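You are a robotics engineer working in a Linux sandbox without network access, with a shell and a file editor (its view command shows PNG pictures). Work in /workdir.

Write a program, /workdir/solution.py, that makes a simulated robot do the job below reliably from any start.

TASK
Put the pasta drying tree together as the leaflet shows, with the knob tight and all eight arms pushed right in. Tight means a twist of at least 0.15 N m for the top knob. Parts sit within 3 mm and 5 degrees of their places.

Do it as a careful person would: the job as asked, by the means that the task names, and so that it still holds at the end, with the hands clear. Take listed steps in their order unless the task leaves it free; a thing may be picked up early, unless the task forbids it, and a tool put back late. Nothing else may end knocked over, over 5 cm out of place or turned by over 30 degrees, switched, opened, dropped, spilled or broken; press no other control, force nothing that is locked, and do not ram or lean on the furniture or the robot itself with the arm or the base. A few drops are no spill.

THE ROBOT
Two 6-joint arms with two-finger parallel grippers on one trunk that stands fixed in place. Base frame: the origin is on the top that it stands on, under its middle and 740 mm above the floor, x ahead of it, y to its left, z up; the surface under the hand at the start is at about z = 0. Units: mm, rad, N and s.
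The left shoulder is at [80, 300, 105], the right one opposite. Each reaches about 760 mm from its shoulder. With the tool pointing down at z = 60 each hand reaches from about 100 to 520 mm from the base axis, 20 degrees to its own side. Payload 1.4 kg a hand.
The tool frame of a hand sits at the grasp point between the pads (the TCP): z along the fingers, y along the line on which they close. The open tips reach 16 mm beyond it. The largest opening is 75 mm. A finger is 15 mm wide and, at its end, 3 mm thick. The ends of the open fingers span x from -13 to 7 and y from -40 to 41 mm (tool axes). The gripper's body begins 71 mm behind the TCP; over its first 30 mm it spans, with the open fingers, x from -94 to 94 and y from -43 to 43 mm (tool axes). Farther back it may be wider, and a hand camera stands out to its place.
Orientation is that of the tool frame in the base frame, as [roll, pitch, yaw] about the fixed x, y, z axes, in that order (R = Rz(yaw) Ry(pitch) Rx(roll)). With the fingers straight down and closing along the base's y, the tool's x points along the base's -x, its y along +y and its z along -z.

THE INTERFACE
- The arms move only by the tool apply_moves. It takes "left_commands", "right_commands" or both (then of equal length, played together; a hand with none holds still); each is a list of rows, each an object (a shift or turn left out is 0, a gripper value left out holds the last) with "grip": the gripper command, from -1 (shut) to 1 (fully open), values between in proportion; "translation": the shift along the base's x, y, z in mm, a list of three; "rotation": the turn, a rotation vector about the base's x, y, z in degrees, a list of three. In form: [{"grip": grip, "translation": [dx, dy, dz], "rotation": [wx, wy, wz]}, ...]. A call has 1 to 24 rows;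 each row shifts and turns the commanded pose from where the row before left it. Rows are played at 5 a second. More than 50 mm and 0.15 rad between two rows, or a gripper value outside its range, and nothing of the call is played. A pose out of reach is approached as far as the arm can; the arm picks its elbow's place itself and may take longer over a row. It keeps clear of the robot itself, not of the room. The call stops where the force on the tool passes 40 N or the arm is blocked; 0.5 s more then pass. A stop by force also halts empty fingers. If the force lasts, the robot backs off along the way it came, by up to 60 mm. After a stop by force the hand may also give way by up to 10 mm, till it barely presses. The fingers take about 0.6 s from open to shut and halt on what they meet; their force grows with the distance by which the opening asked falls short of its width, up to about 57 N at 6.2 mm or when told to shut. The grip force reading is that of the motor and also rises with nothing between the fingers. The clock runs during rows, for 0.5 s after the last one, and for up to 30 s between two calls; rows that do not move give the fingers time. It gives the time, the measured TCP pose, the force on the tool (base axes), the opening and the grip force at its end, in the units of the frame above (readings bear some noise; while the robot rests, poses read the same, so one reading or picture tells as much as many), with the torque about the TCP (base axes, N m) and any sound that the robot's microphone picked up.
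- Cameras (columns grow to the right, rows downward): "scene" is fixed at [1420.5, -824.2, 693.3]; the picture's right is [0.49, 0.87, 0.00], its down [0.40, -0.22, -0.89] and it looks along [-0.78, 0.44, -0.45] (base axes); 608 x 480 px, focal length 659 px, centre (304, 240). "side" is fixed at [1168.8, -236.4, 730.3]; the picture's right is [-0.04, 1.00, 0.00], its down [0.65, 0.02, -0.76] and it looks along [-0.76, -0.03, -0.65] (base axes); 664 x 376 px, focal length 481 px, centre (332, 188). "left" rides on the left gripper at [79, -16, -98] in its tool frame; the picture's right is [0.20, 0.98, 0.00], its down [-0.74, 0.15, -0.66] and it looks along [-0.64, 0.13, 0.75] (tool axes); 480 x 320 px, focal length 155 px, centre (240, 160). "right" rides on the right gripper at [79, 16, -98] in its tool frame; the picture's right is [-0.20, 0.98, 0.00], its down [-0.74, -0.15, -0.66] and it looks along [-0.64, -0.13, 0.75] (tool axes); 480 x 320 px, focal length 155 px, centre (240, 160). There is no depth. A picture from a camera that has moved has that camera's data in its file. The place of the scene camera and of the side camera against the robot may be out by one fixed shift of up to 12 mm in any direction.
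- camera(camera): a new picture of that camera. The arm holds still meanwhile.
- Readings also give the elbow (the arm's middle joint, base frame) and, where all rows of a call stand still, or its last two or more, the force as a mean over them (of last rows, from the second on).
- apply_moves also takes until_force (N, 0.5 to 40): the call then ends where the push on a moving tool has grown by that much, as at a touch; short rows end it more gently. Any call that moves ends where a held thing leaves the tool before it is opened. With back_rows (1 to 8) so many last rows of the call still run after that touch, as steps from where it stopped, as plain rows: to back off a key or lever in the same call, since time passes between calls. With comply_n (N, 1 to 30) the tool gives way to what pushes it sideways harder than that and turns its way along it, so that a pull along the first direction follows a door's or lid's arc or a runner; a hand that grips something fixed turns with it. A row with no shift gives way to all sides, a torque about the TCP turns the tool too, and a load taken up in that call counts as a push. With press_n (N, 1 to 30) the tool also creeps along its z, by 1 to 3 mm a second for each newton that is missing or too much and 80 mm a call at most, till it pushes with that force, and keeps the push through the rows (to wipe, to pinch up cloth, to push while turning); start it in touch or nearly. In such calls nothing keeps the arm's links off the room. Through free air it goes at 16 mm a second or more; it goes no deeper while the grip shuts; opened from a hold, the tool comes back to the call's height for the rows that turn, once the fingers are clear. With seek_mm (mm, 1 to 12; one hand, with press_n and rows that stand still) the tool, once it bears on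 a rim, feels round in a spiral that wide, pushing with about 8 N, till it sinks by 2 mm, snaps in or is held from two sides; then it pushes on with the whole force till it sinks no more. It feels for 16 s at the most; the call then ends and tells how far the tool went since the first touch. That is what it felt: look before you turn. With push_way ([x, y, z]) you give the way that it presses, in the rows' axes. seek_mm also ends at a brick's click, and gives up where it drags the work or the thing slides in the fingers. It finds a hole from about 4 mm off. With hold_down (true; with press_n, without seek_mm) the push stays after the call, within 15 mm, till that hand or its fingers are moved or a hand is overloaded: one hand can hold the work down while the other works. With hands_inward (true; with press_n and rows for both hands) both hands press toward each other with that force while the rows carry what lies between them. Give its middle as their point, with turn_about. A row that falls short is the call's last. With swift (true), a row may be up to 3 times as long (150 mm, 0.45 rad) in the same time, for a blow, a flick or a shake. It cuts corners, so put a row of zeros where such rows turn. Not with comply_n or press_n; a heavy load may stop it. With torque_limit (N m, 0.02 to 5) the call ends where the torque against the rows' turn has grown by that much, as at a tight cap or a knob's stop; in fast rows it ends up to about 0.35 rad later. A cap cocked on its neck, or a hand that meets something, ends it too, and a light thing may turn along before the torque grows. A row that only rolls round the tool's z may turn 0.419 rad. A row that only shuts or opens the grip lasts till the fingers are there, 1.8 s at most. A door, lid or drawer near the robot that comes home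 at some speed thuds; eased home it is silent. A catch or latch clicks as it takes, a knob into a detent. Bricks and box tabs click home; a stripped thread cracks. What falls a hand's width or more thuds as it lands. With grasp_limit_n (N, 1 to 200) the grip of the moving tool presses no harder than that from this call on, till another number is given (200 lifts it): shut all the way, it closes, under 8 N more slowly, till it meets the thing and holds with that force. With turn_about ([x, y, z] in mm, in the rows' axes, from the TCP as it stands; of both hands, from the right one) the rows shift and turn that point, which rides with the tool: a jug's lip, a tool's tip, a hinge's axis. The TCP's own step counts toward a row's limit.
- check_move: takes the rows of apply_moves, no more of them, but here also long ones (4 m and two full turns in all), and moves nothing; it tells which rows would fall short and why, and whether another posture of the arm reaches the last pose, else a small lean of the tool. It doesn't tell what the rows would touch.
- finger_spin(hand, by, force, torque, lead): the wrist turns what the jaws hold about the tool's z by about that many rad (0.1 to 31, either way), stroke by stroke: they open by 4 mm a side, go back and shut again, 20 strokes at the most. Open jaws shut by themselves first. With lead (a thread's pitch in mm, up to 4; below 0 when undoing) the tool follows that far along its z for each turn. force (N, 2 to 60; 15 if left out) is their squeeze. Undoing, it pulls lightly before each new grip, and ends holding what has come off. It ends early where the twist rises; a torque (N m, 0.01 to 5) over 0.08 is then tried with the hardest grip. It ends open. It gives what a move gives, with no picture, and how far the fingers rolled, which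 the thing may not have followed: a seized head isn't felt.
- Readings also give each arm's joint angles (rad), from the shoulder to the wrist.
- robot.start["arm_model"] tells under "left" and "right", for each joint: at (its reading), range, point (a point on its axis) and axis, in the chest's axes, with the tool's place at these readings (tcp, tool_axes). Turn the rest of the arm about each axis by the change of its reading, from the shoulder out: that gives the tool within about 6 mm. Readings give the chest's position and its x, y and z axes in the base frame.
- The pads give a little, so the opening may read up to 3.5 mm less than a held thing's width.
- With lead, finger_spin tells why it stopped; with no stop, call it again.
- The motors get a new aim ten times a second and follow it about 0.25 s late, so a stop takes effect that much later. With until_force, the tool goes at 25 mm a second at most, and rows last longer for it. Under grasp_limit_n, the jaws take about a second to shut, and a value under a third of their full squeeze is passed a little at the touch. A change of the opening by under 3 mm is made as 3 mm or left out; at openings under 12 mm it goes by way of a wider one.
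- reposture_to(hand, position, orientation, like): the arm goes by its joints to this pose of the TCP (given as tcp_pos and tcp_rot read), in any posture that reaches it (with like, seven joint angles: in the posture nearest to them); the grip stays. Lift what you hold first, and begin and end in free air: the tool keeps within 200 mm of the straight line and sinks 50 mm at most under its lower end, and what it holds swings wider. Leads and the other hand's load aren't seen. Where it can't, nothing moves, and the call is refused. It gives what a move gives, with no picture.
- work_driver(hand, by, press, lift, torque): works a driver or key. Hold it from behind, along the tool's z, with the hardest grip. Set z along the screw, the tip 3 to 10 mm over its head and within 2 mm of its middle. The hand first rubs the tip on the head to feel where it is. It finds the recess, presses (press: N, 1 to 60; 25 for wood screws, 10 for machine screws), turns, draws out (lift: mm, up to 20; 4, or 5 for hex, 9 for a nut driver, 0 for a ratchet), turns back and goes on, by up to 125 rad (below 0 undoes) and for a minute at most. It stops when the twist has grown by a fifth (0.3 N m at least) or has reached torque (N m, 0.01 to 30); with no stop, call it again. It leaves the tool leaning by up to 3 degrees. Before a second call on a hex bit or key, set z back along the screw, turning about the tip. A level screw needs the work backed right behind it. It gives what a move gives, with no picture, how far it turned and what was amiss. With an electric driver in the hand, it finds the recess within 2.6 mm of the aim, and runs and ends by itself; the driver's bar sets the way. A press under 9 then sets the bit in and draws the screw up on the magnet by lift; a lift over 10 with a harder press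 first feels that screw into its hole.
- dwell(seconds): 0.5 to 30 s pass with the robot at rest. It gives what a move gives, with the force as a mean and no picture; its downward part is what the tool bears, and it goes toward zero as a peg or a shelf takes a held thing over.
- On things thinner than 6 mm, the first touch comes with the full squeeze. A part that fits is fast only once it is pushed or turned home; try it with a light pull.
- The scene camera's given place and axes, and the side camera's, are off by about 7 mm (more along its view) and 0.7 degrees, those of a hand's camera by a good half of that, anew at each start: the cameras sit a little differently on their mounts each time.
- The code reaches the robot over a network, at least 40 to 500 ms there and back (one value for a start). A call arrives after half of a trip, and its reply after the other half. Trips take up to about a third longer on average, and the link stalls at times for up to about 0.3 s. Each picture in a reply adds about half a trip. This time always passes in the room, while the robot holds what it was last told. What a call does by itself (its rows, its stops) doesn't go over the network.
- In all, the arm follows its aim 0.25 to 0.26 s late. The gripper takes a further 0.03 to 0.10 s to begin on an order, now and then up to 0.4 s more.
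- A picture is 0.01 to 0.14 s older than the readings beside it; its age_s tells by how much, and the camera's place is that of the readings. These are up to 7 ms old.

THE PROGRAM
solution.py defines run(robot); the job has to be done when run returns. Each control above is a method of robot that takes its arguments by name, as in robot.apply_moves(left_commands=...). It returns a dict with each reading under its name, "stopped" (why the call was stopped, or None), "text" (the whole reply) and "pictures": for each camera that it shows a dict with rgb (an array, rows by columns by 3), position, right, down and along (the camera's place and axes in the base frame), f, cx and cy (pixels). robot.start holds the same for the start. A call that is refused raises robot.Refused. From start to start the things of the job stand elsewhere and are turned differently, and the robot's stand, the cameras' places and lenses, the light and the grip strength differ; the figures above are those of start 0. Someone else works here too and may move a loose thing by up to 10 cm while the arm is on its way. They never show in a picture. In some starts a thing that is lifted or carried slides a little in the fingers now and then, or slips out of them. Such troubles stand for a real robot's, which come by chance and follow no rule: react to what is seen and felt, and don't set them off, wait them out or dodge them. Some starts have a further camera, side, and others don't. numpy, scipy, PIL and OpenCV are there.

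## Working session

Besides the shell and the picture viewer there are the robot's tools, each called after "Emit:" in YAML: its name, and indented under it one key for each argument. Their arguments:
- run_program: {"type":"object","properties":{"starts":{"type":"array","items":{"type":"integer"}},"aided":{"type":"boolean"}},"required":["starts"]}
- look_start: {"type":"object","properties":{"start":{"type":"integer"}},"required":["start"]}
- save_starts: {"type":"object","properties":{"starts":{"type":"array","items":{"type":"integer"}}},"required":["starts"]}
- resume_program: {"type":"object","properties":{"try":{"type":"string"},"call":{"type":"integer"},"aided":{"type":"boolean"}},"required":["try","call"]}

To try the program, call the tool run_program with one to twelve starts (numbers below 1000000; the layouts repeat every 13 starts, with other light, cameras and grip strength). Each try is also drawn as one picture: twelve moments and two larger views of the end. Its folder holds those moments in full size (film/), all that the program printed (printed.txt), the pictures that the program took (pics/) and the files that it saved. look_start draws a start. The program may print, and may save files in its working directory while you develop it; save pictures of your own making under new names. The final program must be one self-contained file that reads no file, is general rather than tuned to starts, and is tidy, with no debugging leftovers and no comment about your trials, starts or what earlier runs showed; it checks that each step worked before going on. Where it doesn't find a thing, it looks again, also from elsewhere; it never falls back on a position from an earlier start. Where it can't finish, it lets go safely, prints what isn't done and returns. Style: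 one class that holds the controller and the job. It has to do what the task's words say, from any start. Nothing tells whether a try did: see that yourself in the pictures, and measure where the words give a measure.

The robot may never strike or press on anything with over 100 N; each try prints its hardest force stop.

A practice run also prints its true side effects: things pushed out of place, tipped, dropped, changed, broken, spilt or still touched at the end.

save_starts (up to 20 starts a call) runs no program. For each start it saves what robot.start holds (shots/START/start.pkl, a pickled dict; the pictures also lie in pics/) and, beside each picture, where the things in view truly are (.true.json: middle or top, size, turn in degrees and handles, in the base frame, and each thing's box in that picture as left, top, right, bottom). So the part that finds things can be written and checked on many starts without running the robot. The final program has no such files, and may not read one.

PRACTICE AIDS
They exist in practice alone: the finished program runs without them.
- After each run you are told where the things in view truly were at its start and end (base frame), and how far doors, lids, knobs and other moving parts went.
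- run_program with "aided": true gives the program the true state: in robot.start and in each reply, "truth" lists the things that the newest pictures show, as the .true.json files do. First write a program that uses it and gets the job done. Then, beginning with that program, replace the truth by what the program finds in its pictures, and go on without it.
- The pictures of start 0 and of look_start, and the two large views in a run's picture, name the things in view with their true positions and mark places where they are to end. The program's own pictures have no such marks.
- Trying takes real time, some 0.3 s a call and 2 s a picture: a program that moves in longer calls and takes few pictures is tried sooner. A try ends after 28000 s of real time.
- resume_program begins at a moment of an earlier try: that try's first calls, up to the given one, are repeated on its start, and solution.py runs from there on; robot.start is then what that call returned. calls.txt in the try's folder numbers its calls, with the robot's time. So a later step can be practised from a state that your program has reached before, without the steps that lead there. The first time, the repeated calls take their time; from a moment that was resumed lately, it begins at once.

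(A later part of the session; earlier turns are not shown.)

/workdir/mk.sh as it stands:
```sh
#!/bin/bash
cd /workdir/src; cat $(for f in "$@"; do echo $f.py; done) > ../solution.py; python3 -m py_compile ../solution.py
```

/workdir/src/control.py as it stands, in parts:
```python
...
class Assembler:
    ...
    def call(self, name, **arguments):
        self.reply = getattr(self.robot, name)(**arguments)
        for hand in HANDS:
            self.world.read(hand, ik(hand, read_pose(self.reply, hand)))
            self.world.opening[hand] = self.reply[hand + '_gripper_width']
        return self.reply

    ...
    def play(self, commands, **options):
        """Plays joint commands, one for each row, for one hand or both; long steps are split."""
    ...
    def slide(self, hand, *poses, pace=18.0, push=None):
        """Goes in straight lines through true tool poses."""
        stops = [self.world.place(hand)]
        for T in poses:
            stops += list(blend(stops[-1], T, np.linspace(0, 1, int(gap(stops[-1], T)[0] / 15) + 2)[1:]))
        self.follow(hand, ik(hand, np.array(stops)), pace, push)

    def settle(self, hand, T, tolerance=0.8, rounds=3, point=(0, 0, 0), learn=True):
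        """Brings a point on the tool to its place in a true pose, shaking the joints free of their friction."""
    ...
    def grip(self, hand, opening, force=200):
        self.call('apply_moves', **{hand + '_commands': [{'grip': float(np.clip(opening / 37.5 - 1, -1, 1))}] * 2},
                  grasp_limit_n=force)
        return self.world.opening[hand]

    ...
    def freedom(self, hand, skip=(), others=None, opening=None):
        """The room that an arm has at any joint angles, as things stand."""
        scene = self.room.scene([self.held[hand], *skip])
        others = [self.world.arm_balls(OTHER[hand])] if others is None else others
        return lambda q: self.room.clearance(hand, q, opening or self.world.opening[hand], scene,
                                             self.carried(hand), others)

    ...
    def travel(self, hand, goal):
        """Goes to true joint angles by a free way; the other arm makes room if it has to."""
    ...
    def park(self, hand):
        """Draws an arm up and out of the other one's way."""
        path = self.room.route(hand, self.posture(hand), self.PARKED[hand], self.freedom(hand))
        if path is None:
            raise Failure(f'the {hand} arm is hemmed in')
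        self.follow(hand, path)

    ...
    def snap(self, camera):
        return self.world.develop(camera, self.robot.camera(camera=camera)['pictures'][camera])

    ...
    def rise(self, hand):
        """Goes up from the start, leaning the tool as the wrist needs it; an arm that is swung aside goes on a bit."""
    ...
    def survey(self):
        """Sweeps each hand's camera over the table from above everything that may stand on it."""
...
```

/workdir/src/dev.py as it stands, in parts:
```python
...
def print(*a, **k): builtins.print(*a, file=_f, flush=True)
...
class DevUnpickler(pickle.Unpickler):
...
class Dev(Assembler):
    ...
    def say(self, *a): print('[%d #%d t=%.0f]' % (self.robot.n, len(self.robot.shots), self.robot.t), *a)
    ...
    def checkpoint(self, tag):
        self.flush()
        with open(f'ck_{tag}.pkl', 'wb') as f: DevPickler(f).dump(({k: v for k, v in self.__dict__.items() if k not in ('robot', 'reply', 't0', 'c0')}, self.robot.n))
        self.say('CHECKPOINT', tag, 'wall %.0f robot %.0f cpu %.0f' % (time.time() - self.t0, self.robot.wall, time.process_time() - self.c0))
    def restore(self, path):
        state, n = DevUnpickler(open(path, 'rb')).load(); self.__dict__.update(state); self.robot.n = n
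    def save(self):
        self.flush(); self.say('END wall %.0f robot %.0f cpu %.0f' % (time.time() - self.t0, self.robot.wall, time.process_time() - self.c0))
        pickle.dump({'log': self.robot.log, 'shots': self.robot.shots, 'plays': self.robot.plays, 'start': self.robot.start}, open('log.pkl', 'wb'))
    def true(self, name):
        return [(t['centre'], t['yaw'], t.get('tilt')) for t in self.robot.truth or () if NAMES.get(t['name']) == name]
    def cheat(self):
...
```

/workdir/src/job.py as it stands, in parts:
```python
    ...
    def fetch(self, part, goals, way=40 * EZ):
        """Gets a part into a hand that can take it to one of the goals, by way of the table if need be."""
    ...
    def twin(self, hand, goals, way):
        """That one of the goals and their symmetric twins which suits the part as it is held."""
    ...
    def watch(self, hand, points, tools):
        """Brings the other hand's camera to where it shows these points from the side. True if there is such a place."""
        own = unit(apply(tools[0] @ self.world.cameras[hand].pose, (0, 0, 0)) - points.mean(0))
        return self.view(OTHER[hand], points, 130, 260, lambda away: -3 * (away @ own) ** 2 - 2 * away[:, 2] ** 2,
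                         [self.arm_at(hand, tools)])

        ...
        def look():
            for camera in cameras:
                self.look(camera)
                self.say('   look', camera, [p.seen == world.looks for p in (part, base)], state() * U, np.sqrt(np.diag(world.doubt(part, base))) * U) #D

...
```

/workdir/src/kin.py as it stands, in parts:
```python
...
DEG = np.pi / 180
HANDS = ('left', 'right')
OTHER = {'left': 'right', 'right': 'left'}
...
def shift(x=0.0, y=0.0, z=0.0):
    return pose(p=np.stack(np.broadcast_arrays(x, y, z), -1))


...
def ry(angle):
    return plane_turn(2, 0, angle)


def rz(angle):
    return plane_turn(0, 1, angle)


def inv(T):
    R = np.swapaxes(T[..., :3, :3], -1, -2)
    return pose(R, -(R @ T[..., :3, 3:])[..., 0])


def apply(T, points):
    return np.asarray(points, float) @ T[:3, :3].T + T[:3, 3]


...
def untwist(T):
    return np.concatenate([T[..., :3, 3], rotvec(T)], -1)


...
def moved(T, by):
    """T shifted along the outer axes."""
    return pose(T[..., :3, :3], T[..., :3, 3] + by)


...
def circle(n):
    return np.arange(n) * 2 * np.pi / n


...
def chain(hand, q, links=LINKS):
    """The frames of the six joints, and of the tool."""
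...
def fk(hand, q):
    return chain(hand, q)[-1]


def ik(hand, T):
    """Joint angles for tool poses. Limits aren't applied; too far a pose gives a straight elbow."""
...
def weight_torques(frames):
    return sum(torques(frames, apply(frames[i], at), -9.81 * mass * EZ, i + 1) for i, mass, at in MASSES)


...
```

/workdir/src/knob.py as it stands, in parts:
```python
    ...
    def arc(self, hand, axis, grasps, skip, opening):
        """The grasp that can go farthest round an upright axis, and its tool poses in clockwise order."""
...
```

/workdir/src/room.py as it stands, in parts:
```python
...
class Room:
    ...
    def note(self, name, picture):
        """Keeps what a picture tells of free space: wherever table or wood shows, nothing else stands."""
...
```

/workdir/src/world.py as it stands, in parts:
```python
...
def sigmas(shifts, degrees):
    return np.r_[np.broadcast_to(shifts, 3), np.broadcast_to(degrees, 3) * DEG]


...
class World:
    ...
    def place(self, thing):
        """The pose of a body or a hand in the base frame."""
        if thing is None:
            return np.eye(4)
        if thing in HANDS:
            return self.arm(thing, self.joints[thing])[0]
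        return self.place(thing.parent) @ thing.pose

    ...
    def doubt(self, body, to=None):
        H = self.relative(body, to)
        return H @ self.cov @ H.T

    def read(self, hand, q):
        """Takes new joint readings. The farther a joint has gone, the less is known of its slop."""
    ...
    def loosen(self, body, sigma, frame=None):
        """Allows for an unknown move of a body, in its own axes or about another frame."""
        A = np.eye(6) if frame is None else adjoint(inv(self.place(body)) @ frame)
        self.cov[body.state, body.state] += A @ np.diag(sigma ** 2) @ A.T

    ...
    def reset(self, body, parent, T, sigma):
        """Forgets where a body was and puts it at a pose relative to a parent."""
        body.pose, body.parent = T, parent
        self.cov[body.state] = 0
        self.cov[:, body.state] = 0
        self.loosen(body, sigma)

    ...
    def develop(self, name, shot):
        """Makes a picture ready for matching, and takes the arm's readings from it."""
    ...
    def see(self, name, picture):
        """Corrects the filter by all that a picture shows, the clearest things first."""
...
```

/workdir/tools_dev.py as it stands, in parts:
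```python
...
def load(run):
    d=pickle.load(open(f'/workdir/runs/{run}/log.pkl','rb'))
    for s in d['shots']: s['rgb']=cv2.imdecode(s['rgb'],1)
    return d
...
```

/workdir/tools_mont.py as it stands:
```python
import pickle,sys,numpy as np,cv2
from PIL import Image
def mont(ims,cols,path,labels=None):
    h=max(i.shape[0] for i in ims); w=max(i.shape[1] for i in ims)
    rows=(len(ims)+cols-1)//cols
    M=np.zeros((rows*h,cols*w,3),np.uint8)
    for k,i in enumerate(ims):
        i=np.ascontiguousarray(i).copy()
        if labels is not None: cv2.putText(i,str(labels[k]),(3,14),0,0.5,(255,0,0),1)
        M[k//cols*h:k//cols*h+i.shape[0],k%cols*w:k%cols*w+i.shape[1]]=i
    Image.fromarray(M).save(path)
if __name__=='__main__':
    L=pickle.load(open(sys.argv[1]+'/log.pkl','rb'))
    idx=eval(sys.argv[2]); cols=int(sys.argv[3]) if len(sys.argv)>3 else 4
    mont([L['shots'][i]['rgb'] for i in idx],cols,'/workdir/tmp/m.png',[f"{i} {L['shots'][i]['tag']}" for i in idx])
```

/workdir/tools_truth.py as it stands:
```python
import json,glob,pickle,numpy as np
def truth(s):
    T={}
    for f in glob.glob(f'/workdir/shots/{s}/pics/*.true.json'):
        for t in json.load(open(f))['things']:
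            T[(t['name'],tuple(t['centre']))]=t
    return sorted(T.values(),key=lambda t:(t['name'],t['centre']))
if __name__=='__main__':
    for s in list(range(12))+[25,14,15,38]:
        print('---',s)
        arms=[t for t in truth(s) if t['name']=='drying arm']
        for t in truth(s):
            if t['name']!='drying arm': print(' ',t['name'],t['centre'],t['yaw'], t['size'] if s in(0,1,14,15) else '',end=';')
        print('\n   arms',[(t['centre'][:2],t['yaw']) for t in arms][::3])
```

```bash
cd /workdir && W=300 ./lg 015_start4 | sed 's/\.0\([],]\)/\1/g'
```

```text
[236 #0 t=0] left 26 -0.17346842124486694 [-78.32 31.6 42.9 70.38 -77.76 -54.21] [-39.66 26.33 52.57 58.97 76.41 47.05]
[236 #0 t=0] right 19 -0.4994163626139744 [ 18.93 -7.35 78.77 72.98 -52.1 -47.78] [60.58 -7.08 78.43 73.48 52.29 48.35]
[244 #1 t=584] 0 [-0.91 -0.28 -0.73 0.06 -0.06 -0.16] [-0.67 -0.63 -0.49 -0.24 -0.06 -0.32] [0.04, 0, 0.1] est z 296.55 yaw 13.5 True [([300, -100, 315], 57, 0)] [([300, -100, 152], 13, 0)] [([300, -100, 15], 14, 0)]
[251 #2 t=600] 1 [-0.02 0.16 -1.27 0.24 -0.06 0.26] [-0.12 -0.65 -0.25 -0.4 0.02 -0.56] [0.05, -0.01, 0.07] est z 296.39 yaw 13.2 True [([300, -100, 315], -33, 0)] [([300, -100, 152], 13, 0)] [([300, -100, 15], 14, 0)]
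[258 #3 t=618] 2 [ 0.74 -0.93 -0.79 0.24 -0.06 0.06] [ 0.52 -1.58 -0.16 0.03 0.02 -0.47] [-0.05, 0.07, 0.06] est z 296.23 yaw 13.2 True [([300, -100, 315], -122, 0)] [([300, -100, 152], 13, 0)] [([300, -100, 15], 14, 0)]
[265 #4 t=635] 3 [ 0.38 -1.48 -0.88 0.34 0.16 0.33] [ 0.01 -1.28 0.04 -0.25 0.19 -0.67] [0, 0, 0.08] est z 295.94 yaw 13.2 True [([300, -100, 314], 149, 0)] [([300, -100, 152], 13, 0)] [([300, -100, 15], 14, 0)]
[272 #5 t=653] 4 [ 0.75 -1.27 -1.33 0.11 0.09 0.16] [ 0.03 -1.93 0.27 -0.16 0.13 -0.49] [0, 0.01, 0.07] est z 295.79 yaw 13.6 True [([300, -100, 314], 59, 0)] [([300, -100, 152], 13, 0)] [([300, -100, 15], 14, 0)]
[279 #6 t=670] 5 [-0.1 -1.27 -1.68 -0.1 0.02 0.18] [-0.64 -2.25 -0.42 -0.42 0.13 -0.47] [-0.01, 0.04, 0.08] est z 295.59 yaw 13.5 True [([300, -100, 314], -30, 0)] [([300, -100, 152], 13, 0)] [([300, -100, 15], 14, 0)]
[286 #7 t=688] 6 [ 0.93 -1.3 -2.51 -0.01 0.05 0.12] [-1. -2.63 0.83 -0.36 -0.03 -0.45] [-0.02, 0.03, 0.06] est z 295.33 yaw 13.6 True [([300, -100, 314], -119, 0)] [([300, -100, 152], 14, 0)] [([300, -100, 15], 14, 0)]
[293 #8 t=705] 7 [ 1.47 -1.74 -2.09 0.14 -0.05 0.28] [-0.28 -2.52 1.05 -0.16 0.1 -0.41] [0.02, -0.03, 0.07] est z 295.10 yaw 13.6 True [([300, -100, 313], 151, 0)] [([300, -100, 152], 13, 0)] [([300, -100, 15], 14, 0)]
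[300 #9 t=722] 8 [ 0.7 -2.47 -2.05 -0.11 -0.03 0.21] [-1.16 -2.7 1.34 -0.25 -0.09 -0.61] [0.02, -0.02, 0.03] est z 294.78 yaw 13.6 True [([300, -100, 313], 62, 0)] [([300, -100, 152], 13, 0)] [([300, -100, 15], 14, 0)]
[307 #10 t=740] 9 [ 0.45 -2.54 -1.57 -0. -0.17 0.17] [-0.75 -2.86 0.8 -0.4 -0.01 -0.56] [-0.03, 0.02, 0.05] est z 294.55 yaw 13.7 True [([300, -100, 313], -27, 0)] [([300, -100, 152], 13, 0)] [([300, -100, 15], 14, 0)]
[314 #11 t=757] 10 [ 1.14 -2.34 -2.72 0.2 0.03 0.14] [-1.49 -2.8 1.84 -0.29 0.11 -0.43] [0.02, 0, 0.06] est z 294.25 yaw 13.9 True [([300, -100, 313], -116, 0)] [([300, -100, 152], 14, 0)] [([300, -100, 15], 14, 0)]
[321 #12 t=774] 11 [ 0.73 -2.16 -2.22 0.02 -0.11 0.03] [-1.8 -3.24 1.81 -0.18 -0.14 -0.31] [-0.02, -0.02, 0.08] est z 294.07 yaw 13.8 True [([300, -100, 312], 155, 0)] [([300, -100, 152], 14, 0)] [([300, -100, 15], 14, 0)]
[328 #13 t=792] 12 [ 1.49 -2.11 -1.66 -0.05 -0.09 0.32] [-0.55 -2.77 2.31 -0.3 0.2 -0.44] [0.01, -0.01, 0.15] est z 293.84 yaw 13.7 True [([300, -100, 312], 66, 0)] [([300, -100, 152], 13, 0)] [([300, -100, 15], 14, 0)]
[335 #14 t=809] 13 [ 2.58 -3.23 -1.83 -0.06 -0.18 0.38] [ 0.13 -3.06 2.09 -0.45 0.06 -0.52] [-0.04, 0.03, 0.08] est z 293.59 yaw 13.8 True [([300, -100, 312], -22, 0)] [([300, -100, 152], 14, 0)] [([300, -100, 15], 14, 0)]
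[342 #15 t=826] 14 [ 1.73 -2.28 -1.8 0. -0.02 0.39] [-0.35 -3.36 2.2 -0.2 0.07 -0.31] [0.01, 0.03, 0.08] est z 293.35 yaw 13.8 True [([300, -100, 312], -111, 0)] [([300, -100, 152], 13, 0)] [([300, -100, 15], 14, 0)]
[349 #16 t=843] 15 [ 2.6 -2.79 -1.99 0.07 -0.1 0.52] [ 0.11 -2.9 2.68 0.04 0.41 -0.4 ] [0.04, -0.07, 0.03] est z 293.03 yaw 13.6 True [([300, -100, 311], 159, 0)] [([300, -100, 152], 13, 0)] [([300, -100, 15], 14, 0)]
[356 #17 t=860] 16 [ 2.84 -3.22 -2.08 -0.2 -0.21 0.38] [ 0. -2.93 2.86 -0.08 0.14 -0.47] [-0.01, -0.04, 0.09] est z 292.70 yaw 13.6 True [([300, -100, 311], 70, 0)] [([300, -100, 152], 13, 0)] [([300, -100, 15], 14, 0)]
[363 #18 t=877] 17 [ 1.86 -3.43 -2.22 -0.1 -0.19 0.32] [-1.28 -4.07 3.26 -0.37 -0.01 -0.59] [-0.02, 0.01, 0.08] est z 292.17 yaw 14.0 True [([300, -100, 311], -19, 0)] [([300, -100, 152], 14, 0)] [([300, -100, 15], 14, 0)]
[370 #19 t=895] 18 [ 2.21 -3.88 -2.78 -0.11 0.04 0.14] [-0.98 -3.74 2.91 0.04 -0.1 -0.55] [-0.01, -0.01, 0.1] est z 291.81 yaw 13.9 True [([300, -100, 311], -109, 0)] [([300, -100, 152], 14, 0)] [([300, -100, 15], 14, 0)]
[377 #20 t=912] 19 [ 3.34 -4.31 -2.82 0.02 -0.07 0.16] [-0.38 -4.09 3.15 -0.2 0.06 -0.86] [0.02, 0.05, 0.12] est z 291.65 yaw 14.1 True [([300, -100, 310], 162, 0)] [([300, -100, 152], 14, 0)] [([300, -100, 15], 14, 0)]
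[384 #21 t=929] 20 [ 1.52 -3.99 -2.35 -0.09 -0.2 0.3 ] [-1.84 -4.02 3.57 0.11 -0.08 -0.39] [0.01, -0.02, 0.09] est z 291.53 yaw 13.8 True [([300, -100, 310], 72, 0)] [([300, -100, 152], 14, 0)] [([300, -100, 15], 14, 0)]
[391 #22 t=946] 21 [ 1.71 -3.67 -2.87 -0.02 -0.24 0.28] [-1.94 -3.51 3.5 -0.03 0.07 -0.67] [0.01, 0, 0.1] est z 291.40 yaw 14.0 True [([300, -100, 310], -17, 0)] [([300, -100, 152], 14, 0)] [([300, -100, 15], 14, 0)]
[394 #22 t=956] CHECKPOINT screwed wall 464 robot 460 cpu 5
[394 #22 t=956] END wall 464 robot 460 cpu 5
```

```bash
cd /workdir
cat > src/x2.py <<'E'

def run(robot):
    d = Dev(robot)
    try:
        d.restore('/workdir/runs/014_start4/ck_knob_on.pkl'); W = d.world
        c = DevUnpickler(open('/workdir/runs/015_start4/ck_screwed.pkl', 'rb')).load(); d.aim, d.sag, d.robot.n = c[0]['aim'], c[0]['sag'], c[1]
        d.call('dwell', seconds=0.5)
        knob, post = d.part['knob'], d.part['post']
        W.reset(knob, post, shift(z=290.4), sigmas(0.5, 0.5))
        grasps = shift(z=22) @ ry(np.pi - np.arange(50, 95, 10) * DEG)
        hand = 'right'
        A = inv(W.place(knob)) @ d.arc(hand, W.place(knob), grasps, [knob], 56)
        d.travel(hand, ik(hand, W.place(knob) @ A[0] @ shift(z=-58)))
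        d.slide(hand, W.place(knob) @ A[0]); d.settle(hand, W.place(knob) @ A[0], rounds=1)
        for i in range(5):
            d.grip(hand, 0, 20)
            for k in range(6):
                d.slide(hand, *(W.place(knob) @ A[3 * k + 1:3 * k + 4]), pace=30); b = untwist(inv(W.place(knob) @ A[3 * k + 3]) @ W.place(hand)) * U; m = d.reply[hand + '_moment']; f = d.reply[hand + '_ft_force']
                lag = ik(hand, d.aim[hand]) - d.sag[hand] - W.joints[hand]
                d.snap('left')
                d.say(i, k, b, m, f, lag / DEG, d.true('knob')[0][1], d.true('post')[0][1], d.true('lower foot'))
                if abs(d.true('post')[0][1] - 15) > 14: break
            d.grip(hand, 56)
            if abs(d.true('post')[0][1] - 15) > 8: break
            d.slide(hand, *(W.place(knob) @ A[-2::-1]), pace=40)
        d.slide(hand, W.place(hand) @ shift(z=-58)); W.loosen(d.part['lower foot'], sigmas((3, 3, 0), (0, 0, 15))); d.look('left'); d.look('right'); d.say(untwist(W.place(post)) * U, d.true('post')); d.checkpoint('screwed')
        print([t for t in d.robot.truth if 'knob' in t['name']])
    except Exception:
        print(traceback.format_exc())
    finally:
        d.save()
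E
./mk.sh kin shapes picture world room control job knob dev x2
```

```text
(no output)
```

Emit:
resume_program:
  try: "015_start4"
  call: 394
  aided: true

```text
start 4: the program ran to its end; ended at 1018 s after 35 calls; force stops 0; side effects: none; picture: runs/016_start4/film.png
truly, at the start (base frame, mm): lower cross foot middle [258.0, -188.0, 15.0], turned 29.0 degrees; upper cross foot middle [237.0, -33.0, 15.0], turned -169.0 degrees; pasta tree post middle [213.0, -524.0, 14.0], turned 80.0 degrees; pale hub middle [210.0, -359.0, 13.0], turned -81.0 degrees; drying arm middle [286.0, -733.0, 18.0], turned 102.0 degrees; drying arm middle [280.0, -701.0, 18.0], turned 102.0 degrees; drying arm middle [273.0, -670.0, 18.0], turned 102.0 degrees; drying arm middle [266.0, -639.0, 18.0], turned 102.0 degrees; dark hub middle [138.0, -751.0, 13.0], turned -150.0 degrees; drying arm middle [276.0, 57.0, 18.0], turned 95.0 degrees; drying arm middle [273.0, 89.0, 18.0], turned 95.0 degrees; drying arm middle [270.0, 121.0, 18.0], turned 95.0 degrees; drying arm middle [267.0, 153.0, 18.0], turned 95.0 degrees; spacer collar middle [104.0, 97.0, 15.0], turned 165.0 degrees; top knob middle [311.0, 218.0, 18.0], turned 149.0 degrees; dowel rest middle [272.0, 104.0, 8.0], turned -175.0 degrees
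truly, at the end (base frame, mm): lower cross foot middle [304.0, -94.0, 15.0], turned -3.0 degrees; upper cross foot middle [304.0, -94.0, 15.0], turned -93.0 degrees; pasta tree post middle [304.0, -94.0, 152.0], turned -4.0 degrees; pale hub middle [304.0, -94.0, 223.0], turned -4.0 degrees; drying arm middle [286.0, -733.0, 18.0], turned 102.0 degrees; drying arm middle [280.0, -701.0, 18.0], turned 102.0 degrees; drying arm middle [273.0, -670.0, 18.0], turned 102.0 degrees; drying arm middle [266.0, -639.0, 18.0], turned 102.0 degrees; dark hub middle [304.0, -94.0, 279.0], turned 40.0 degrees; drying arm middle [276.0, 57.0, 18.0], turned 95.0 degrees; drying arm middle [273.0, 89.0, 18.0], turned 95.0 degrees; drying arm middle [270.0, 121.0, 18.0], turned 95.0 degrees; drying arm middle [267.0, 153.0, 18.0], turned 95.0 degrees; spacer collar middle [303.0, -95.0, 251.0], turned 98.0 degrees; top knob middle [304.0, -94.0, 309.0], turned -179.0 degrees; dowel rest middle [272.0, 104.0, 8.0], turned -175.0 degrees
```

```bash
cd /workdir && W=300 ./lg 016_start4 | sed 's/\.0\([],]\)/\1/g'; cat runs/016_start4/printed.txt
```

```text
[401 #1 t=973] 0 0 [-0.1 -0.1 -0.83 0.06 -0.14 -0.07] [0, 0.01, 0.09] [2.1, -1.2, 3.1] [ 0.66 -0.43 0.72 -0.86 0.89 0.68] -33.0 13.0 [([300, -100, 15], 14, 0)]
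[403 #2 t=976] 0 1 [ 0.51 -1.04 -1.78 -0.06 -0.5 -0.03] [-0.12, 0.07, 0.1] [2.5, -0.5, 4.3] [ 1.16 -0.04 0.24 -0.52 1.47 0.83] -48.0 13.0 [([300, -100, 15], 14, 0)]
[405 #3 t=979] 0 2 [ 0.17 -1.18 -1.47 -0.18 -0.47 0.04] [-0.12, 0.08, 0.06] [1.5, 0.5, 4.4] [ 1.02 -0. 0.26 -0.49 1.39 0.82] -63.0 13.0 [([300, -100, 15], 14, 0)]
[407 #4 t=982] 0 3 [ 0.26 -0.46 -0.92 -0.3 -0.71 -0.01] [-0.01, -0.01, 0.1] [-0.4, -2.6, -3.7] [ 0.56 1.46 -1.82 1.88 0.94 0.93] -77.0 13.0 [([300, -100, 15], 14, 0)]
[409 #5 t=985] 0 4 [-0.63 -1.59 0.48 -0.37 -0.54 0.19] [0.01, -0.02, 0.1] [1.2, -3.2, -4.5] [ 0.94 1.41 -1.81 2.14 1.16 1.28] -92.0 13.0 [([300, -100, 15], 14, 0)]
[411 #6 t=988] 0 5 [-0.74 -2.04 0.9 -0.45 -0.45 0.08] [0.01, -0.02, 0.07] [0.5, -4.1, -4.7] [ 0.88 1.72 -2.2 2.59 0.94 1.81] -107.0 13.0 [([300, -100, 15], 14, 0)]
[417 #7 t=1000] 1 0 [ 1.57 0.18 -1.21 0.07 -0.08 -0.12] [-0.09, 0.06, 0.11] [2.8, -1.1, 4] [ 0.8 -0.18 0.3 -0.85 0.95 0.88] -122.0 13.0 [([300, -100, 15], 14, 0)]
[419 #8 t=1004] 1 1 [ 1.4 -0.44 -1.06 -0.25 -0.14 -0.21] [-0.11, 0.03, 0.12] [2.9, -0.5, 3.2] [ 1. -0.25 0.36 -0.83 1.45 1.06] -137.0 12.0 [([300, -100, 15], 14, 0)]
[421 #9 t=1006] 1 2 [ 1.57 -0.78 -1.42 -0.65 -0.45 -0.34] [-0.1, 0.11, 0.2] [1.7, -0.3, 2.7] [ 1.22 0.23 -0.16 -0.33 2.04 1.3 ] -151.0 12.0 [([300, -100, 15], 14, 0)]
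[423 #10 t=1009] 1 3 [ 0.59 -0.02 0.42 -1.09 -0.7 -0.28] [-0.03, -0.15, 0.24] [0.1, -2.4, -0.8] [ 1.12 1.58 -2.21 2.43 2.19 1.56] -165.0 9.0 [([301, -99, 15], 11, 0)]
[425 #11 t=1012] 1 4 [ 0.99 2.33 0.11 -1.59 -0.43 -0.2 ] [0.01, -0.01, 0.26] [0.6, -3.7, -0.2] [ 0.65 1.65 -2.32 2.85 2.07 1.78] -180.0 -5.0 [([304, -94, 15], -3, 0)]
[429 #13 t=1017] [304.39 -93.33 2.46 0.04 -0.03 -4.51] [([304, -94, 152], -4, 0)]
[429 #13 t=1017] CHECKPOINT screwed wall 115 robot 114 cpu 1
[{'name': 'top knob', 'centre': [304, -94, 309], 'size': [34, 34, 35], 'yaw': -179, 'tilt': 0, 'foot_top_z': [292, 327]}]
[429 #13 t=1017] END wall 115 robot 114 cpu 1
```

```bash
cd /workdir
cat > src/x2.py <<'E'

def run(robot):
    d = Dev(robot)
    try:
        d.restore('/workdir/runs/016_start4/ck_screwed.pkl'); W = d.world
        knob, post, hub = d.part['knob'], d.part['post'], d.part['pale hub']
        socket = rz(-np.pi / 2) @ shift(29, 0, 13) @ ry(np.pi / 2)   # z out
        socket = min(rz(circle(4)) @ socket, key=lambda S: (W.place(hub) @ S)[1, 2])
        seat = socket @ shift(z=85 - 20); out = (W.place(hub) @ socket)[:3, 2]
        dowel = d.dowels[3]
        hand = d.fetch(dowel, W.place(hub) @ seat, 35 * out)
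        seat = inv(W.place(hub)) @ d.twin(hand, W.place(hub) @ seat, 35 * out)
        def tool(h): return W.place(hub) @ moved(seat, (h + 20) * socket[:3, 2]) @ inv(dowel.pose)
        def state(): return untwist(inv(socket) @ inv(W.place(hub)) @ W.place(dowel) @ inv(seat) @ socket @ shift(z=-20)) * U
        def look():
            for c in cams: d.look(c); d.say(' look', c, dowel.seen == W.looks, hub.seen == W.looks, state(), np.sqrt(np.diag(W.doubt(dowel, hub))) * U)
            d.say('  true', [t for t in d.true('dowel') if t[0][2] > 100], d.true('pale hub'))
        d.travel(hand, ik(hand, tool(15)))
        cams = [hand]; look()
        d.slide(hand, tool(6)); tip = apply(dowel.pose @ inv(seat) @ socket, (0, 0, -20)); d.settle(hand, tool(6), point=tip); look()
        pts = apply(W.place(hub) @ socket, [(0, 0, 0), (0, 0, 20), (0, 0, 40)])
        cams = [hand] + [OTHER[hand]] * d.watch(hand, pts, np.array([tool(15), tool(-20)])); look()
        d.settle(hand, tool(5), point=tip)
        for h in (-4, -8, -12):
            d.slide(hand, tool(h + 3)); d.settle(hand, tool(h), rounds=1, learn=False); d.say('pushed', h, state(), d.reply[hand + '_ft_force']); W.loosen(d.part['lower foot'], sigmas((1, 1, 0), 0.3)); look()
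        d.ex = dict(seat=seat, socket=socket, hand=hand); d.checkpoint('dowel_in')
    except Exception:
        print(traceback.format_exc())
    finally:
        d.save()
E
./mk.sh kin shapes picture world room control job knob dev x2
```

```text
(no output)
```

Emit:
resume_program:
  try: "016_start4"
  call: 429
  aided: true

```text
start 4: the program ran to its end; ended at 1111 s after 34 calls; force stops 0; side effects: tree arm4 is still touched; picture: runs/017_start4/film.png
truly, at the start (base frame, mm): lower cross foot middle [258.0, -188.0, 15.0], turned 29.0 degrees; upper cross foot middle [237.0, -33.0, 15.0], turned -169.0 degrees; pasta tree post middle [213.0, -524.0, 14.0], turned 80.0 degrees; pale hub middle [210.0, -359.0, 13.0], turned -81.0 degrees; drying arm middle [286.0, -733.0, 18.0], turned 102.0 degrees; drying arm middle [280.0, -701.0, 18.0], turned 102.0 degrees; drying arm middle [273.0, -670.0, 18.0], turned 102.0 degrees; drying arm middle [266.0, -639.0, 18.0], turned 102.0 degrees; dark hub middle [138.0, -751.0, 13.0], turned -150.0 degrees; drying arm middle [276.0, 57.0, 18.0], turned 95.0 degrees; drying arm middle [273.0, 89.0, 18.0], turned 95.0 degrees; drying arm middle [270.0, 121.0, 18.0], turned 95.0 degrees; drying arm middle [267.0, 153.0, 18.0], turned 95.0 degrees; spacer collar middle [104.0, 97.0, 15.0], turned 165.0 degrees; top knob middle [311.0, 218.0, 18.0], turned 149.0 degrees; dowel rest middle [272.0, 104.0, 8.0], turned -175.0 degrees
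truly, at the end (base frame, mm): lower cross foot middle [303.0, -84.0, 15.0], turned -3.0 degrees; upper cross foot middle [303.0, -84.0, 15.0], turned -93.0 degrees; pasta tree post middle [304.0, -79.0, 153.0], turned -3.0 degrees; pale hub middle [305.0, -76.0, 223.0], turned -4.0 degrees; drying arm middle [286.0, -737.0, 18.0], turned 101.0 degrees; drying arm middle [280.0, -704.0, 18.0], turned 101.0 degrees; drying arm middle [274.0, -674.0, 18.0], turned 101.0 degrees; drying arm middle [297.0, -190.0, 223.0], turned 178.0 degrees; dark hub middle [305.0, -74.0, 279.0], turned 41.0 degrees; drying arm middle [276.0, 57.0, 18.0], turned 95.0 degrees; drying arm middle [273.0, 89.0, 18.0], turned 95.0 degrees; drying arm middle [270.0, 121.0, 18.0], turned 95.0 degrees; drying arm middle [267.0, 153.0, 18.0], turned 95.0 degrees; spacer collar middle [304.0, -75.0, 251.0], turned 99.0 degrees; top knob middle [305.0, -72.0, 310.0], turned -178.0 degrees; dowel rest middle [272.0, 104.0, 8.0], turned -175.0 degrees
```

```bash
cd /workdir && W=300 ./lg 017_start4 | sed 's/\.0\([],]\)/\1/g'
```

```text
[429 #0 t=0] FETCH dowel direct 2.2 right detour inf None
[429 #0 t=0] PICK right [ 0. 3.06 22.43 39.04 39.04 -83.73] [-65.99 26.34 98.76 45.21 -39.01 -74.81]
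[433 #1 t=1030] hover dowel True [ 5.65 5.39 57.79 -1.17 -0.24 0.86] [0.25 0.36 0.46 0.12 0.17 0.16]
[434 #1 t=1033] at grasp [ 9.4 2.56 -0.34 -0.65 0.09 0.88]
[437 #2 t=1037] lifted 10.6 True [ 8.75 0.37 -1.94 0.49 0.95 0.65] [0.24 0.4 1. 0.3 0.24 0.5 ]
[439 #3 t=1043] look right True True [-0.58 5.71 17.66 1.44 0.9 0.39] [0.43 0.45 1.09 0.28 0.25 0.51]
[439 #3 t=1043] true [([300, -222, 221], 174, 91)] [([304, -94, 223], -4, 0)]
[444 #4 t=1062] look right True True [ 1.09 0.68 7.68 -0.23 0.09 -0.32] [0.37 0.41 1.08 0.24 0.22 0.51]
[444 #4 t=1062] true [([298, -212, 221], 177, 90)] [([304, -94, 223], -4, 0)]
[446 #5 t=1068] look right True True [ 1.16 0.31 7.51 -0.57 0.24 -0.33] [0.34 0.36 1.07 0.22 0.2 0.51]
[447 #6 t=1068] look left True True [ 1.31 0.19 6.53 -0.54 0.29 -0.31] [0.32 0.33 0.48 0.21 0.2 0.51]
[447 #6 t=1068] true [([298, -212, 221], 177, 90)] [([304, -94, 223], -4, 0)]
[452 #6 t=1093] pushed -4 [ 3.14 1.47 -4.77 0.31 0.07 -0.25] [-0.6, 0.6, -2.5]
[453 #7 t=1093] look right True False [ 3.76 1.69 -3.39 0.24 0.18 -0.65] [0.65 0.59 1.04 0.26 0.23 0.52]
[454 #8 t=1093] look left True True [ 4.99 1.2 1.64 0.2 1.45 -0.59] [0.51 0.44 0.56 0.21 0.21 0.52]
[454 #8 t=1093] true [([298, -201, 218], 176, 90)] [([305, -87, 223], -3, 2)]
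[456 #8 t=1101] pushed -8 [ 4.59 -0.75 -4.58 0.62 -0.78 -0.4 ] [-0.3, -2, -1.6]
[457 #9 t=1101] look right True True [ 6.42 0.71 -2.42 0.42 -1.13 -0.62] [0.53 0.5 0.98 0.25 0.23 0.52]
[458 #10 t=1101] look left True True [ 6.68 0.38 0.36 0.42 -0.41 -0.58] [0.44 0.38 0.47 0.2 0.2 0.52]
[458 #10 t=1101] true [([296, -197, 221], 178, 88)] [([304, -83, 223], -3, 2)]
[461 #10 t=1110] pushed -12 [ 3.77 0.8 -7.15 0.82 -0.99 -0.48] [0.4, -0.7, 2.3]
[462 #11 t=1110] look right True True [ 6.38 1.72 -4.03 0.38 -1.58 -0.63] [0.58 0.51 0.98 0.25 0.25 0.52]
[463 #12 t=1110] look left False False [ 6.27 1.71 -3.7 0.31 -1.82 -0.64] [0.51 0.49 0.83 0.24 0.22 0.52]
[463 #12 t=1110] true [([297, -190, 223], 178, 87)] [([305, -76, 223], -4, 2)]
[463 #12 t=1110] CHECKPOINT dowel_in wall 116 robot 112 cpu 5
[463 #12 t=1110] END wall 116 robot 112 cpu 5
```

```bash
cd /workdir && cat > tmp/a.py <<'E'
exec(open('/workdir/tools_dev.py').read())
for run in ('014_start4','017_start4'):
  L=load(run)
  for h,q0,c,q1,held,n in L['plays']:
    if h!='right': continue
    d=np.diff(np.vstack([q0,c]),axis=0); dith=len(c)==23
    dirn=np.array([np.sign(d[np.abs(d[:,j])>1e-4,j][-1]) if (np.abs(d[:,j])>1e-4).any() else 0 for j in range(6)]).astype(int)
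    print(n,'D' if dith else ' ',(held or '')[:5],np.round(q1/DEG).astype(int),'lag',np.round((c[-1]-q1)/DEG,1),'' if dith else dirn,'load',np.round(weight_torques(chain(h,q1))[1:]/1000,1))
E
./py tmp/a.py | sed 's/  */ /g'
```

```text
205 [ 19 -26 94 62 -34 -24] lag [ 0.2 -0.5 -1.3 1.2 -0.3 -0.4] [-1 -1 -1 1 -1 -1] load [ 1.5 5.2 1. 0.2 -0. ]
209 [77 45 61 44 43 55] lag [ 0.6 0.6 0.1 -1.7 0.9 0.5] [ 1 1 -1 -1 1 1] load [11.7 5.7 0.6 -0.3 -0. ]
212 [73 51 59 36 41 50] lag [-0.3 1. -0.4 -1.1 -0.9 -0.5] [-1 1 -1 -1 -1 -1] load [12.3 5.8 0.7 -0.2 -0. ]
214 knob [73 51 50 45 40 49] lag [-0.1 -1.3 -0.8 0.9 -0.5 -0.2] [-1 -1 -1 1 -1 -1] load [12.4 5.8 0.7 -0.2 -0. ]
216 knob [ 27 -5 65 76 -32 -27] lag [-0.5 -0.8 0.5 1.4 -1. -0.9] [-1 -1 1 1 -1 -1] load [ 3.9 4.6 0.9 0.2 -0. ]
221 knob [ 27 -5 68 76 -32 -28] lag [ 0.4 -0.7 0.4 -0.7 0.6 -0.8] [ 1 -1 1 -1 1 -1] load [ 3.9 4.7 0.9 0.2 -0. ]
222 D knob [ 27 -5 68 76 -32 -28] lag [-0.1 -0.3 -0.4 0.2 -0.3 -0.3] load [ 3.9 4.7 0.9 0.2 -0. ]
223 D knob [ 27 -5 68 76 -32 -28] lag [-0.1 -0.2 -0.4 0.3 -0.4 -0.3] load [ 3.9 4.7 0.9 0.2 -0. ]
226 knob [ 27 -6 69 75 -32 -28] lag [-0.1 -1. 0.9 -1. -1. 0.3] [-1 -1 1 -1 -1 1] load [ 3.8 4.7 0.9 0.2 -0. ]
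227 D knob [ 27 -8 73 72 -33 -28] lag [ 0.2 -0.2 0.4 0.4 0.9 -0.5] load [ 3.7 4.8 0.9 0.2 -0. ]
230 D knob [52 -9 73 71 30 32] lag [ 0.4 0.7 -0.7 1.9 0.3 1. ] load [ 3.6 4.9 0.9 -0.2 -0. ]
234 [60 -6 58 86 35 40] lag [ 0.7 0.2 -0.3 2.8 1. 0.6] [ 1 1 -1 1 1 1] load [ 3.1 4. 0.9 -0.2 -0. ]
431 [-71 22 92 57 -38 -79] lag [-0.9 0.4 1.7 -0.2 -1.2 -1.5] [-1 1 1 -1 -1 -1] load [8.4 5.2 0.2 0.2 0. ]
434 [-65 25 98 44 -38 -72] lag [ 0. 0.3 1.8 -0.6 0.8 0.2] [ 1 1 1 -1 1 1] load [8.6 5. 0.3 0.2 0. ]
436 dowel [-64 23 93 51 -37 -71] lag [-0.3 -1.7 -1.2 1.9 0.6 -0.2] [ 1 -1 -1 1 1 1] load [8.5 5.2 0.3 0.2 0. ]
438 dowel [ 14 -34 116 56 -30 -69] lag [ 1.5 -1.1 0.6 1.7 1.2 0.2] [ 1 -1 1 1 1 1] load [0.9 5.6 0.9 0.1 0. ]
440 dowel [ 17 -33 116 55 -29 -68] lag [ 1.7 -0.2 -0.9 -0.4 1.7 1.4] [ 1 1 -1 -1 1 1] load [1.1 5.7 0.9 0.1 0. ]
441 D dowel [ 17 -33 116 55 -29 -68] lag [ 1.2 -0.8 -0.2 0.4 0.8 0.9] load [1.1 5.7 0.9 0.1 0. ]
442 D dowel [ 17 -33 116 55 -29 -68] lag [ 1.6 -0.9 -0.5 0.5 1. 1.2] load [1.1 5.7 0.9 0.1 0. ]
443 D dowel [ 17 -33 115 56 -28 -68] lag [ 1.9 -1.1 -0.2 0.3 1.2 1.3] load [1.1 5.6 0.9 0.1 0. ]
448 D dowel [ 19 -34 115 55 -27 -67] lag [ 1.4 -0.5 -0.4 0.5 0.9 1. ] load [1. 5.6 1. 0.1 0. ]
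449 D dowel [ 18 -33 115 56 -27 -67] lag [ 1.6 -0.8 -0. 0.3 0.7 1.1] load [1. 5.6 0.9 0.1 0. ]
450 D dowel [ 18 -34 115 56 -27 -67] lag [ 1.6 -0.4 0.1 -0.1 1. 1.2] load [1. 5.6 0.9 0.1 0. ]
451 dowel [ 21 -33 115 54 -26 -65] lag [ 1.6 0.5 0.4 -0.2 1.5 1.4] [ 1 1 1 -1 1 1] load [1.1 5.7 1. 0.1 0. ]
452 D dowel [ 21 -33 116 53 -25 -64] lag [ 1.5 -0.6 -0.6 0.8 0.8 0.7] load [1.2 5.7 1. 0.1 0. ]
455 dowel [ 25 -32 114 54 -20 -62] lag [ 1.7 0.2 -1.3 0.7 0.3 1.2] [ 1 1 -1 1 1 1] load [1.3 5.7 1. 0.1 0. ]
456 D dowel [ 25 -32 114 54 -20 -62] lag [ 1.6 -0.2 -0.5 -0.4 0.1 1. ] load [1.3 5.7 1. 0.1 0. ]
459 dowel [ 27 -31 114 54 -18 -61] lag [ 2.4 0.5 -1.5 -1.4 0.2 1.5] [ 1 1 -1 -1 1 1] load [1.3 5.7 1. 0.1 0. ]
461 D dowel [ 28 -30 113 54 -18 -60] lag [ 2. -0.6 0. -0.9 0.2 1.3] load [1.4 5.7 1. 0.1 0. ]
```

```bash
cd /workdir && cat > src/x3.py <<'E'

def run(robot):
    d = Dev(robot)
    try:
        d.cheat()
        for c, shot in robot.start['pictures'].items():
            p = d.world.develop(c, shot); d.world.see(c, p)
            if c not in HANDS: d.room.note(c, p)
        for h in HANDS: d.rise(h)
        d.survey(); W = d.world; rng = np.random.default_rng(1); data = []
        for hand, n in (('right', 16), ('left', 8)):
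            d.park(OTHER[hand])
            while n:
                q = rng.uniform([-50 if hand == 'right' else -80, -35, 30, -60, -70, -100], [70 if hand == 'right' else 0, 65, 150, 78, 70, 100]) * DEG
                T = fk(hand, q)
                if T[2, 3] > 340 or T[2, 2] > 0.2 or d.freedom(hand)(q[None])[0] < 40: continue
                n -= 1
                try: d.travel(hand, q)
                except Failure: continue
                s = rng.choice([-1, 1], 6)
                for k in (1, -1):
                    d.play({hand: q - k * s * DEG * np.array([3, 3, 3, 2, 1, .5, 0, 0, 0])[:, None]}); data.append((hand, q, k * s, W.joints[hand]))
                    if n % 4 == 0: d.call('dwell', seconds=2); d.say('creep', (W.joints[hand] - data[-1][-1]) / DEG * k * s)
                d.play({hand: q + np.outer(d.DITHER, d.friction[hand] * d.DITHER_WAYS)}); data.append((hand, q, 0 * s, W.joints[hand]))
        pickle.dump(data, open('data.pkl', 'wb'))
    except Exception:
        print(traceback.format_exc())
    finally:
        d.save()
E
./mk.sh kin shapes picture world room control job knob dev x3
```

```text
(no output)
```

Emit:
run_program:
  starts: [4]
  aided: true

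```text
start 4: the program ran to its end; ended at 511 s after 145 calls; force stops 0; side effects: none; picture: runs/018_start4/film.png
truly, at the start (base frame, mm): lower cross foot middle [258.0, -188.0, 15.0], turned 29.0 degrees; upper cross foot middle [237.0, -33.0, 15.0], turned -169.0 degrees; pasta tree post middle [213.0, -524.0, 14.0], turned 80.0 degrees; pale hub middle [210.0, -359.0, 13.0], turned -81.0 degrees; drying arm middle [286.0, -733.0, 18.0], turned 102.0 degrees; drying arm middle [280.0, -701.0, 18.0], turned 102.0 degrees; drying arm middle [273.0, -670.0, 18.0], turned 102.0 degrees; drying arm middle [266.0, -639.0, 18.0], turned 102.0 degrees; dark hub middle [138.0, -751.0, 13.0], turned -150.0 degrees; drying arm middle [276.0, 57.0, 18.0], turned 95.0 degrees; drying arm middle [273.0, 89.0, 18.0], turned 95.0 degrees; drying arm middle [270.0, 121.0, 18.0], turned 95.0 degrees; drying arm middle [267.0, 153.0, 18.0], turned 95.0 degrees; spacer collar middle [104.0, 97.0, 15.0], turned 165.0 degrees; top knob middle [311.0, 218.0, 18.0], turned 149.0 degrees; dowel rest middle [272.0, 104.0, 8.0], turned -175.0 degrees
truly, at the end (base frame, mm): lower cross foot middle [258.0, -188.0, 15.0], turned 29.0 degrees; upper cross foot middle [237.0, -33.0, 15.0], turned -169.0 degrees; pasta tree post middle [213.0, -524.0, 14.0], turned 80.0 degrees; pale hub middle [210.0, -359.0, 13.0], turned -81.0 degrees; drying arm middle [286.0, -733.0, 18.0], turned 102.0 degrees; drying arm middle [280.0, -701.0, 18.0], turned 102.0 degrees; drying arm middle [273.0, -670.0, 18.0], turned 102.0 degrees; drying arm middle [266.0, -639.0, 18.0], turned 102.0 degrees; dark hub middle [138.0, -751.0, 13.0], turned -150.0 degrees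; drying arm middle [276.0, 57.0, 18.0], turned 95.0 degrees; drying arm middle [273.0, 89.0, 18.0], turned 95.0 degrees; drying arm middle [270.0, 121.0, 18.0], turned 95.0 degrees; drying arm middle [267.0, 153.0, 18.0], turned 95.0 degrees; spacer collar middle [104.0, 97.0, 15.0], turned 165.0 degrees; top knob middle [311.0, 218.0, 18.0], turned 149.0 degrees
```

```bash
cd /workdir && ./lg 018_start4 | head -8; cat > tmp/a.py <<'E'
exec(open('/workdir/tools_dev.py').read())
D=pickle.load(open('runs/018_start4/data.pkl','rb'))
for i in range(0,len(D),3):
    h,q=D[i][:2]; a,b,c=[(q-D[i+k][3])/DEG for k in range(3)]
    print(h[0],np.round(q/DEG).astype(int),'fr',np.round((a-b)/2*D[i][2],2),'mid',np.round((a+b)/2,2),'dith',np.round(c-(a+b)/2,1),'ld',np.round(weight_torques(chain(h,q))[1:5]/1000,1))
E
./py tmp/a.py | sed 's/  */ /g'
```

```text
[41 #10 t=126] creep [ 0.05 0.04 0.08 0.13 -0.05 0.01]
[43 #10 t=131] creep [ 0.03 -0.02 0.15 0.02 0.03 0.01]
[61 #10 t=202] creep [-0.02 0.01 -0.05 0.17 0.14 -0.02]
[63 #10 t=208] creep [ 0.01 0.06 0.16 -0.1 0.12 0.1 ]
[81 #10 t=276] creep [ 0.02 0.1 -0.22 0.12 0.02 -0. ]
[83 #10 t=281] creep [ 0.03 -0.13 0.34 -0.15 0.08 0.06]
[101 #10 t=350] creep [-0.01 0.24 -0.1 0.19 0.22 0.21]
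[103 #10 t=356] creep [ 0.03 -0.27 -1.08 0.45 0. 0.09]
r [-10 44 66 3 -51 -19] fr [0.35 1.42 0.93 1.02 0.69 0.41] mid [-0.05 0.14 -0.45 0.47 -0.12 -0.34] dith [ 0.1 0.4 0.4 -0.6 0.2 0.5] ld [12. 6.2 1.2 0.1]
r [-17 -19 146 11 -54 25] fr [0.23 0.76 1.09 0.96 0.86 0.58] mid [-0.21 -0.14 -0.27 0.37 -0.31 -0.34] dith [ 0.2 0. -0. -0.1 0.2 0.2] ld [2.7 5.4 0.8 0.3]
r [ 21 -9 131 10 2 51] fr [0.43 0.88 1.07 1.14 0.7 0.47] mid [ 0.05 -0.46 0.12 -0.09 0.01 -0.07] dith [-0. 0.2 0.1 -0.2 -0.1 -0. ] ld [4.6 5.9 1. 0. ]
r [ 36 49 64 -30 20 61] fr [0.17 1.62 1.29 1.17 0.82 0.6 ] mid [ 0.02 -0.42 0.11 -0.27 -0.06 0.02] dith [ 0. -0.8 -0.3 0.3 0. -0.1] ld [12.8 6.4 1.4 0. ]
r [-37 28 76 40 22 -14] fr [0.25 1.31 1.28 1.36 0.74 0.54] mid [ 0.05 -0.14 -0.21 0.18 0.18 0.06] dith [-0.1 -0.9 0.4 -0.6 -0.2 -0.2] ld [ 9.8 5.8 0.8 -0.2]
r [ -9 19 54 77 -36 -49] fr [0.23 1.3 0.88 1. 0.94 0.78] mid [-0.07 -0.04 -0.53 0.22 -0.02 -0.26] dith [-0. 0.2 0.6 -0.1 -0.2 -0. ] ld [7.8 5. 0.6 0.2]
r [ 25 34 93 -17 -15 88] fr [0.41 1.57 0.71 0.74 0.67 0.71] mid [ 0.1 -0.4 0.08 -0.3 0.02 0.06] dith [-0.1 0.7 0.3 -0.3 -0.2 -0.1] ld [10.7 6. 1.3 0.1]
r [ -7 29 76 -7 1 -97] fr [0.21 1.41 1.16 1.09 0.7 0.57] mid [-0.2 0.15 -0.73 0.28 -0.06 0.05] dith [ 0.1 0.3 0.1 -0.1 -0. -0. ] ld [10.6 6.5 1.4 -0. ]
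r [-46 -16 111 19 -48 90] fr [0.38 0.62 0.96 1.14 0.68 0.79] mid [-0.28 -0.03 -0.23 -0.14 -0.41 0.03] dith [-0.1 -0.1 -0. 0.2 -0.1 -0.1] ld [3.8 6.1 1.1 0.2]
r [10 7 99 73 -6 67] fr [0.34 1.05 0.92 0.69 0.7 0.45] mid [-0.2 -0.5 0.21 -0.2 -0.25 -0.2 ] dith [-0.2 0.3 -0.1 0.1 0. -0.3] ld [ 6.1 5. -0. 0.1]
r [ 24 -10 78 71 21 17] fr [0.43 0.78 1.01 0.83 0.48 0.64] mid [-0.39 -0.19 -0.51 0.4 -0.35 -0.3 ] dith [-0.1 0. -0.2 -0.1 0. -0. ] ld [ 3.5 5. 0.9 -0.1]
r [-33 63 30 -10 -62 28] fr [ 0.21 1.53 -1.09 1.14 0.59 0.86] mid [-0.06 0.38 -0.33 0.93 0.01 -0.2 ] dith [ 0. 0.7 -0.4 -0.6 -0.1 0.2] ld [13.7 6.2 1.2 -0. ]
r [-29 14 75 26 0 -93] fr [0.25 1.04 1.3 1.21 0.63 0.5 ] mid [-0.15 0.08 -1.38 1.08 0.05 0.12] dith [-0. -0.7 0.6 -0.6 -0.2 -0.1] ld [ 8.2 6.2 1.3 -0. ]
r [ 26 3 111 -32 -21 9] fr [0.41 1.33 1.13 1.02 0.7 0.48] mid [-0.27 -0.58 -0.08 0.23 -0.39 0.11] dith [ 0.1 0.4 -0.1 0. 0.2 -0. ] ld [ 6.9 6.4 1.4 -0. ]
r [-26 13 76 25 -35 -80] fr [0.23 0.92 1.4 1.43 0.53 0.56] mid [-0.16 -0.35 -0.18 0.17 -0.21 -0.02] dith [ 0. 0.4 -0.3 -0.2 0.1 0.2] ld [8. 6.2 1.3 0.1]
r [ 37 52 36 34 -8 -17] fr [0.3 1.37 0.1 0.67 0.68 0.59] mid [-0.14 -0.72 1. -0.79 -0.28 -0.04] dith [-0.1 -1. -0.8 0.2 -0. -0.1] ld [12.7 6.1 1.2 0. ]
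l [-23 21 81 67 50 -56] fr [0.33 1.11 0.72 0.71 1.03 0.48] mid [-0.1 0.08 -0.73 0.45 0.16 -0.11] dith [-0.2 0.1 0.4 -0.7 0.2 -0.3] ld [ 8.3 5.3 0.2 -0.4]
l [-72 3 85 63 -11 -47] fr [0.4 0.96 0.92 0.88 0.54 0.56] mid [-0.02 0.24 -0.67 0.25 -0.08 -0.04] dith [ 0.2 0.1 0.2 -0.3 0.2 0.1] ld [5.9 5.5 0.7 0. ]
l [-50 -2 116 -16 27 8] fr [0.06 0.93 1.09 1.13 0.18 0.66] mid [-0.07 0.16 -0.55 0.18 -0.2 0.05] dith [ 0.1 -0.4 0.1 -0. 0.4 0.1] ld [ 6. 6.4 1.4 -0. ]
l [-45 25 90 -3 26 -34] fr [0.28 1.27 0.99 1.16 0.71 0.44] mid [-0.2 0.29 -0.84 0.24 -0.14 0.03] dith [ 0.2 -0.7 -0.1 -0.1 0.2 -0. ] ld [ 9.8 6.2 1.3 -0.1]
l [-14 -1 113 -30 -21 -23] fr [0.01 0.85 1.27 1.48 0.75 0.38] mid [-0.06 0.16 -0.86 0.41 -0.17 0.07] dith [-0. -0.1 0.2 0.1 0.1 -0.1] ld [ 6.2 6.4 1.4 -0. ]
l [-12 36 54 27 45 87] fr [0.2 1.25 0.38 1.18 0.79 0.65] mid [ 0.01 0.22 -0.82 0.09 0.02 -0.09] dith [-0.1 0.3 -0.2 -0. -0. 0.2] ld [11.1 6.1 1.2 -0.1]
l [-46 -7 108 71 43 -43] fr [0.12 0.89 1.23 0.53 0.88 0.23] mid [-0.13 0.21 -0.46 0.11 0.25 0.1 ] dith [ 0.3 0.1 -0.2 0.2 -0.3 0.2] ld [ 4.2 5.2 0.1 -0.4]
l [ -1 61 40 -17 31 -93] fr [0.37 1.43 0.51 0.8 0.38 0.67] mid [ 0.07 0.54 -0.62 0.5 0.08 -0. ] dith [-0. 0.8 -0.9 0.5 -0.1 -0. ] ld [13.7 6.4 1.3 0. ]
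```

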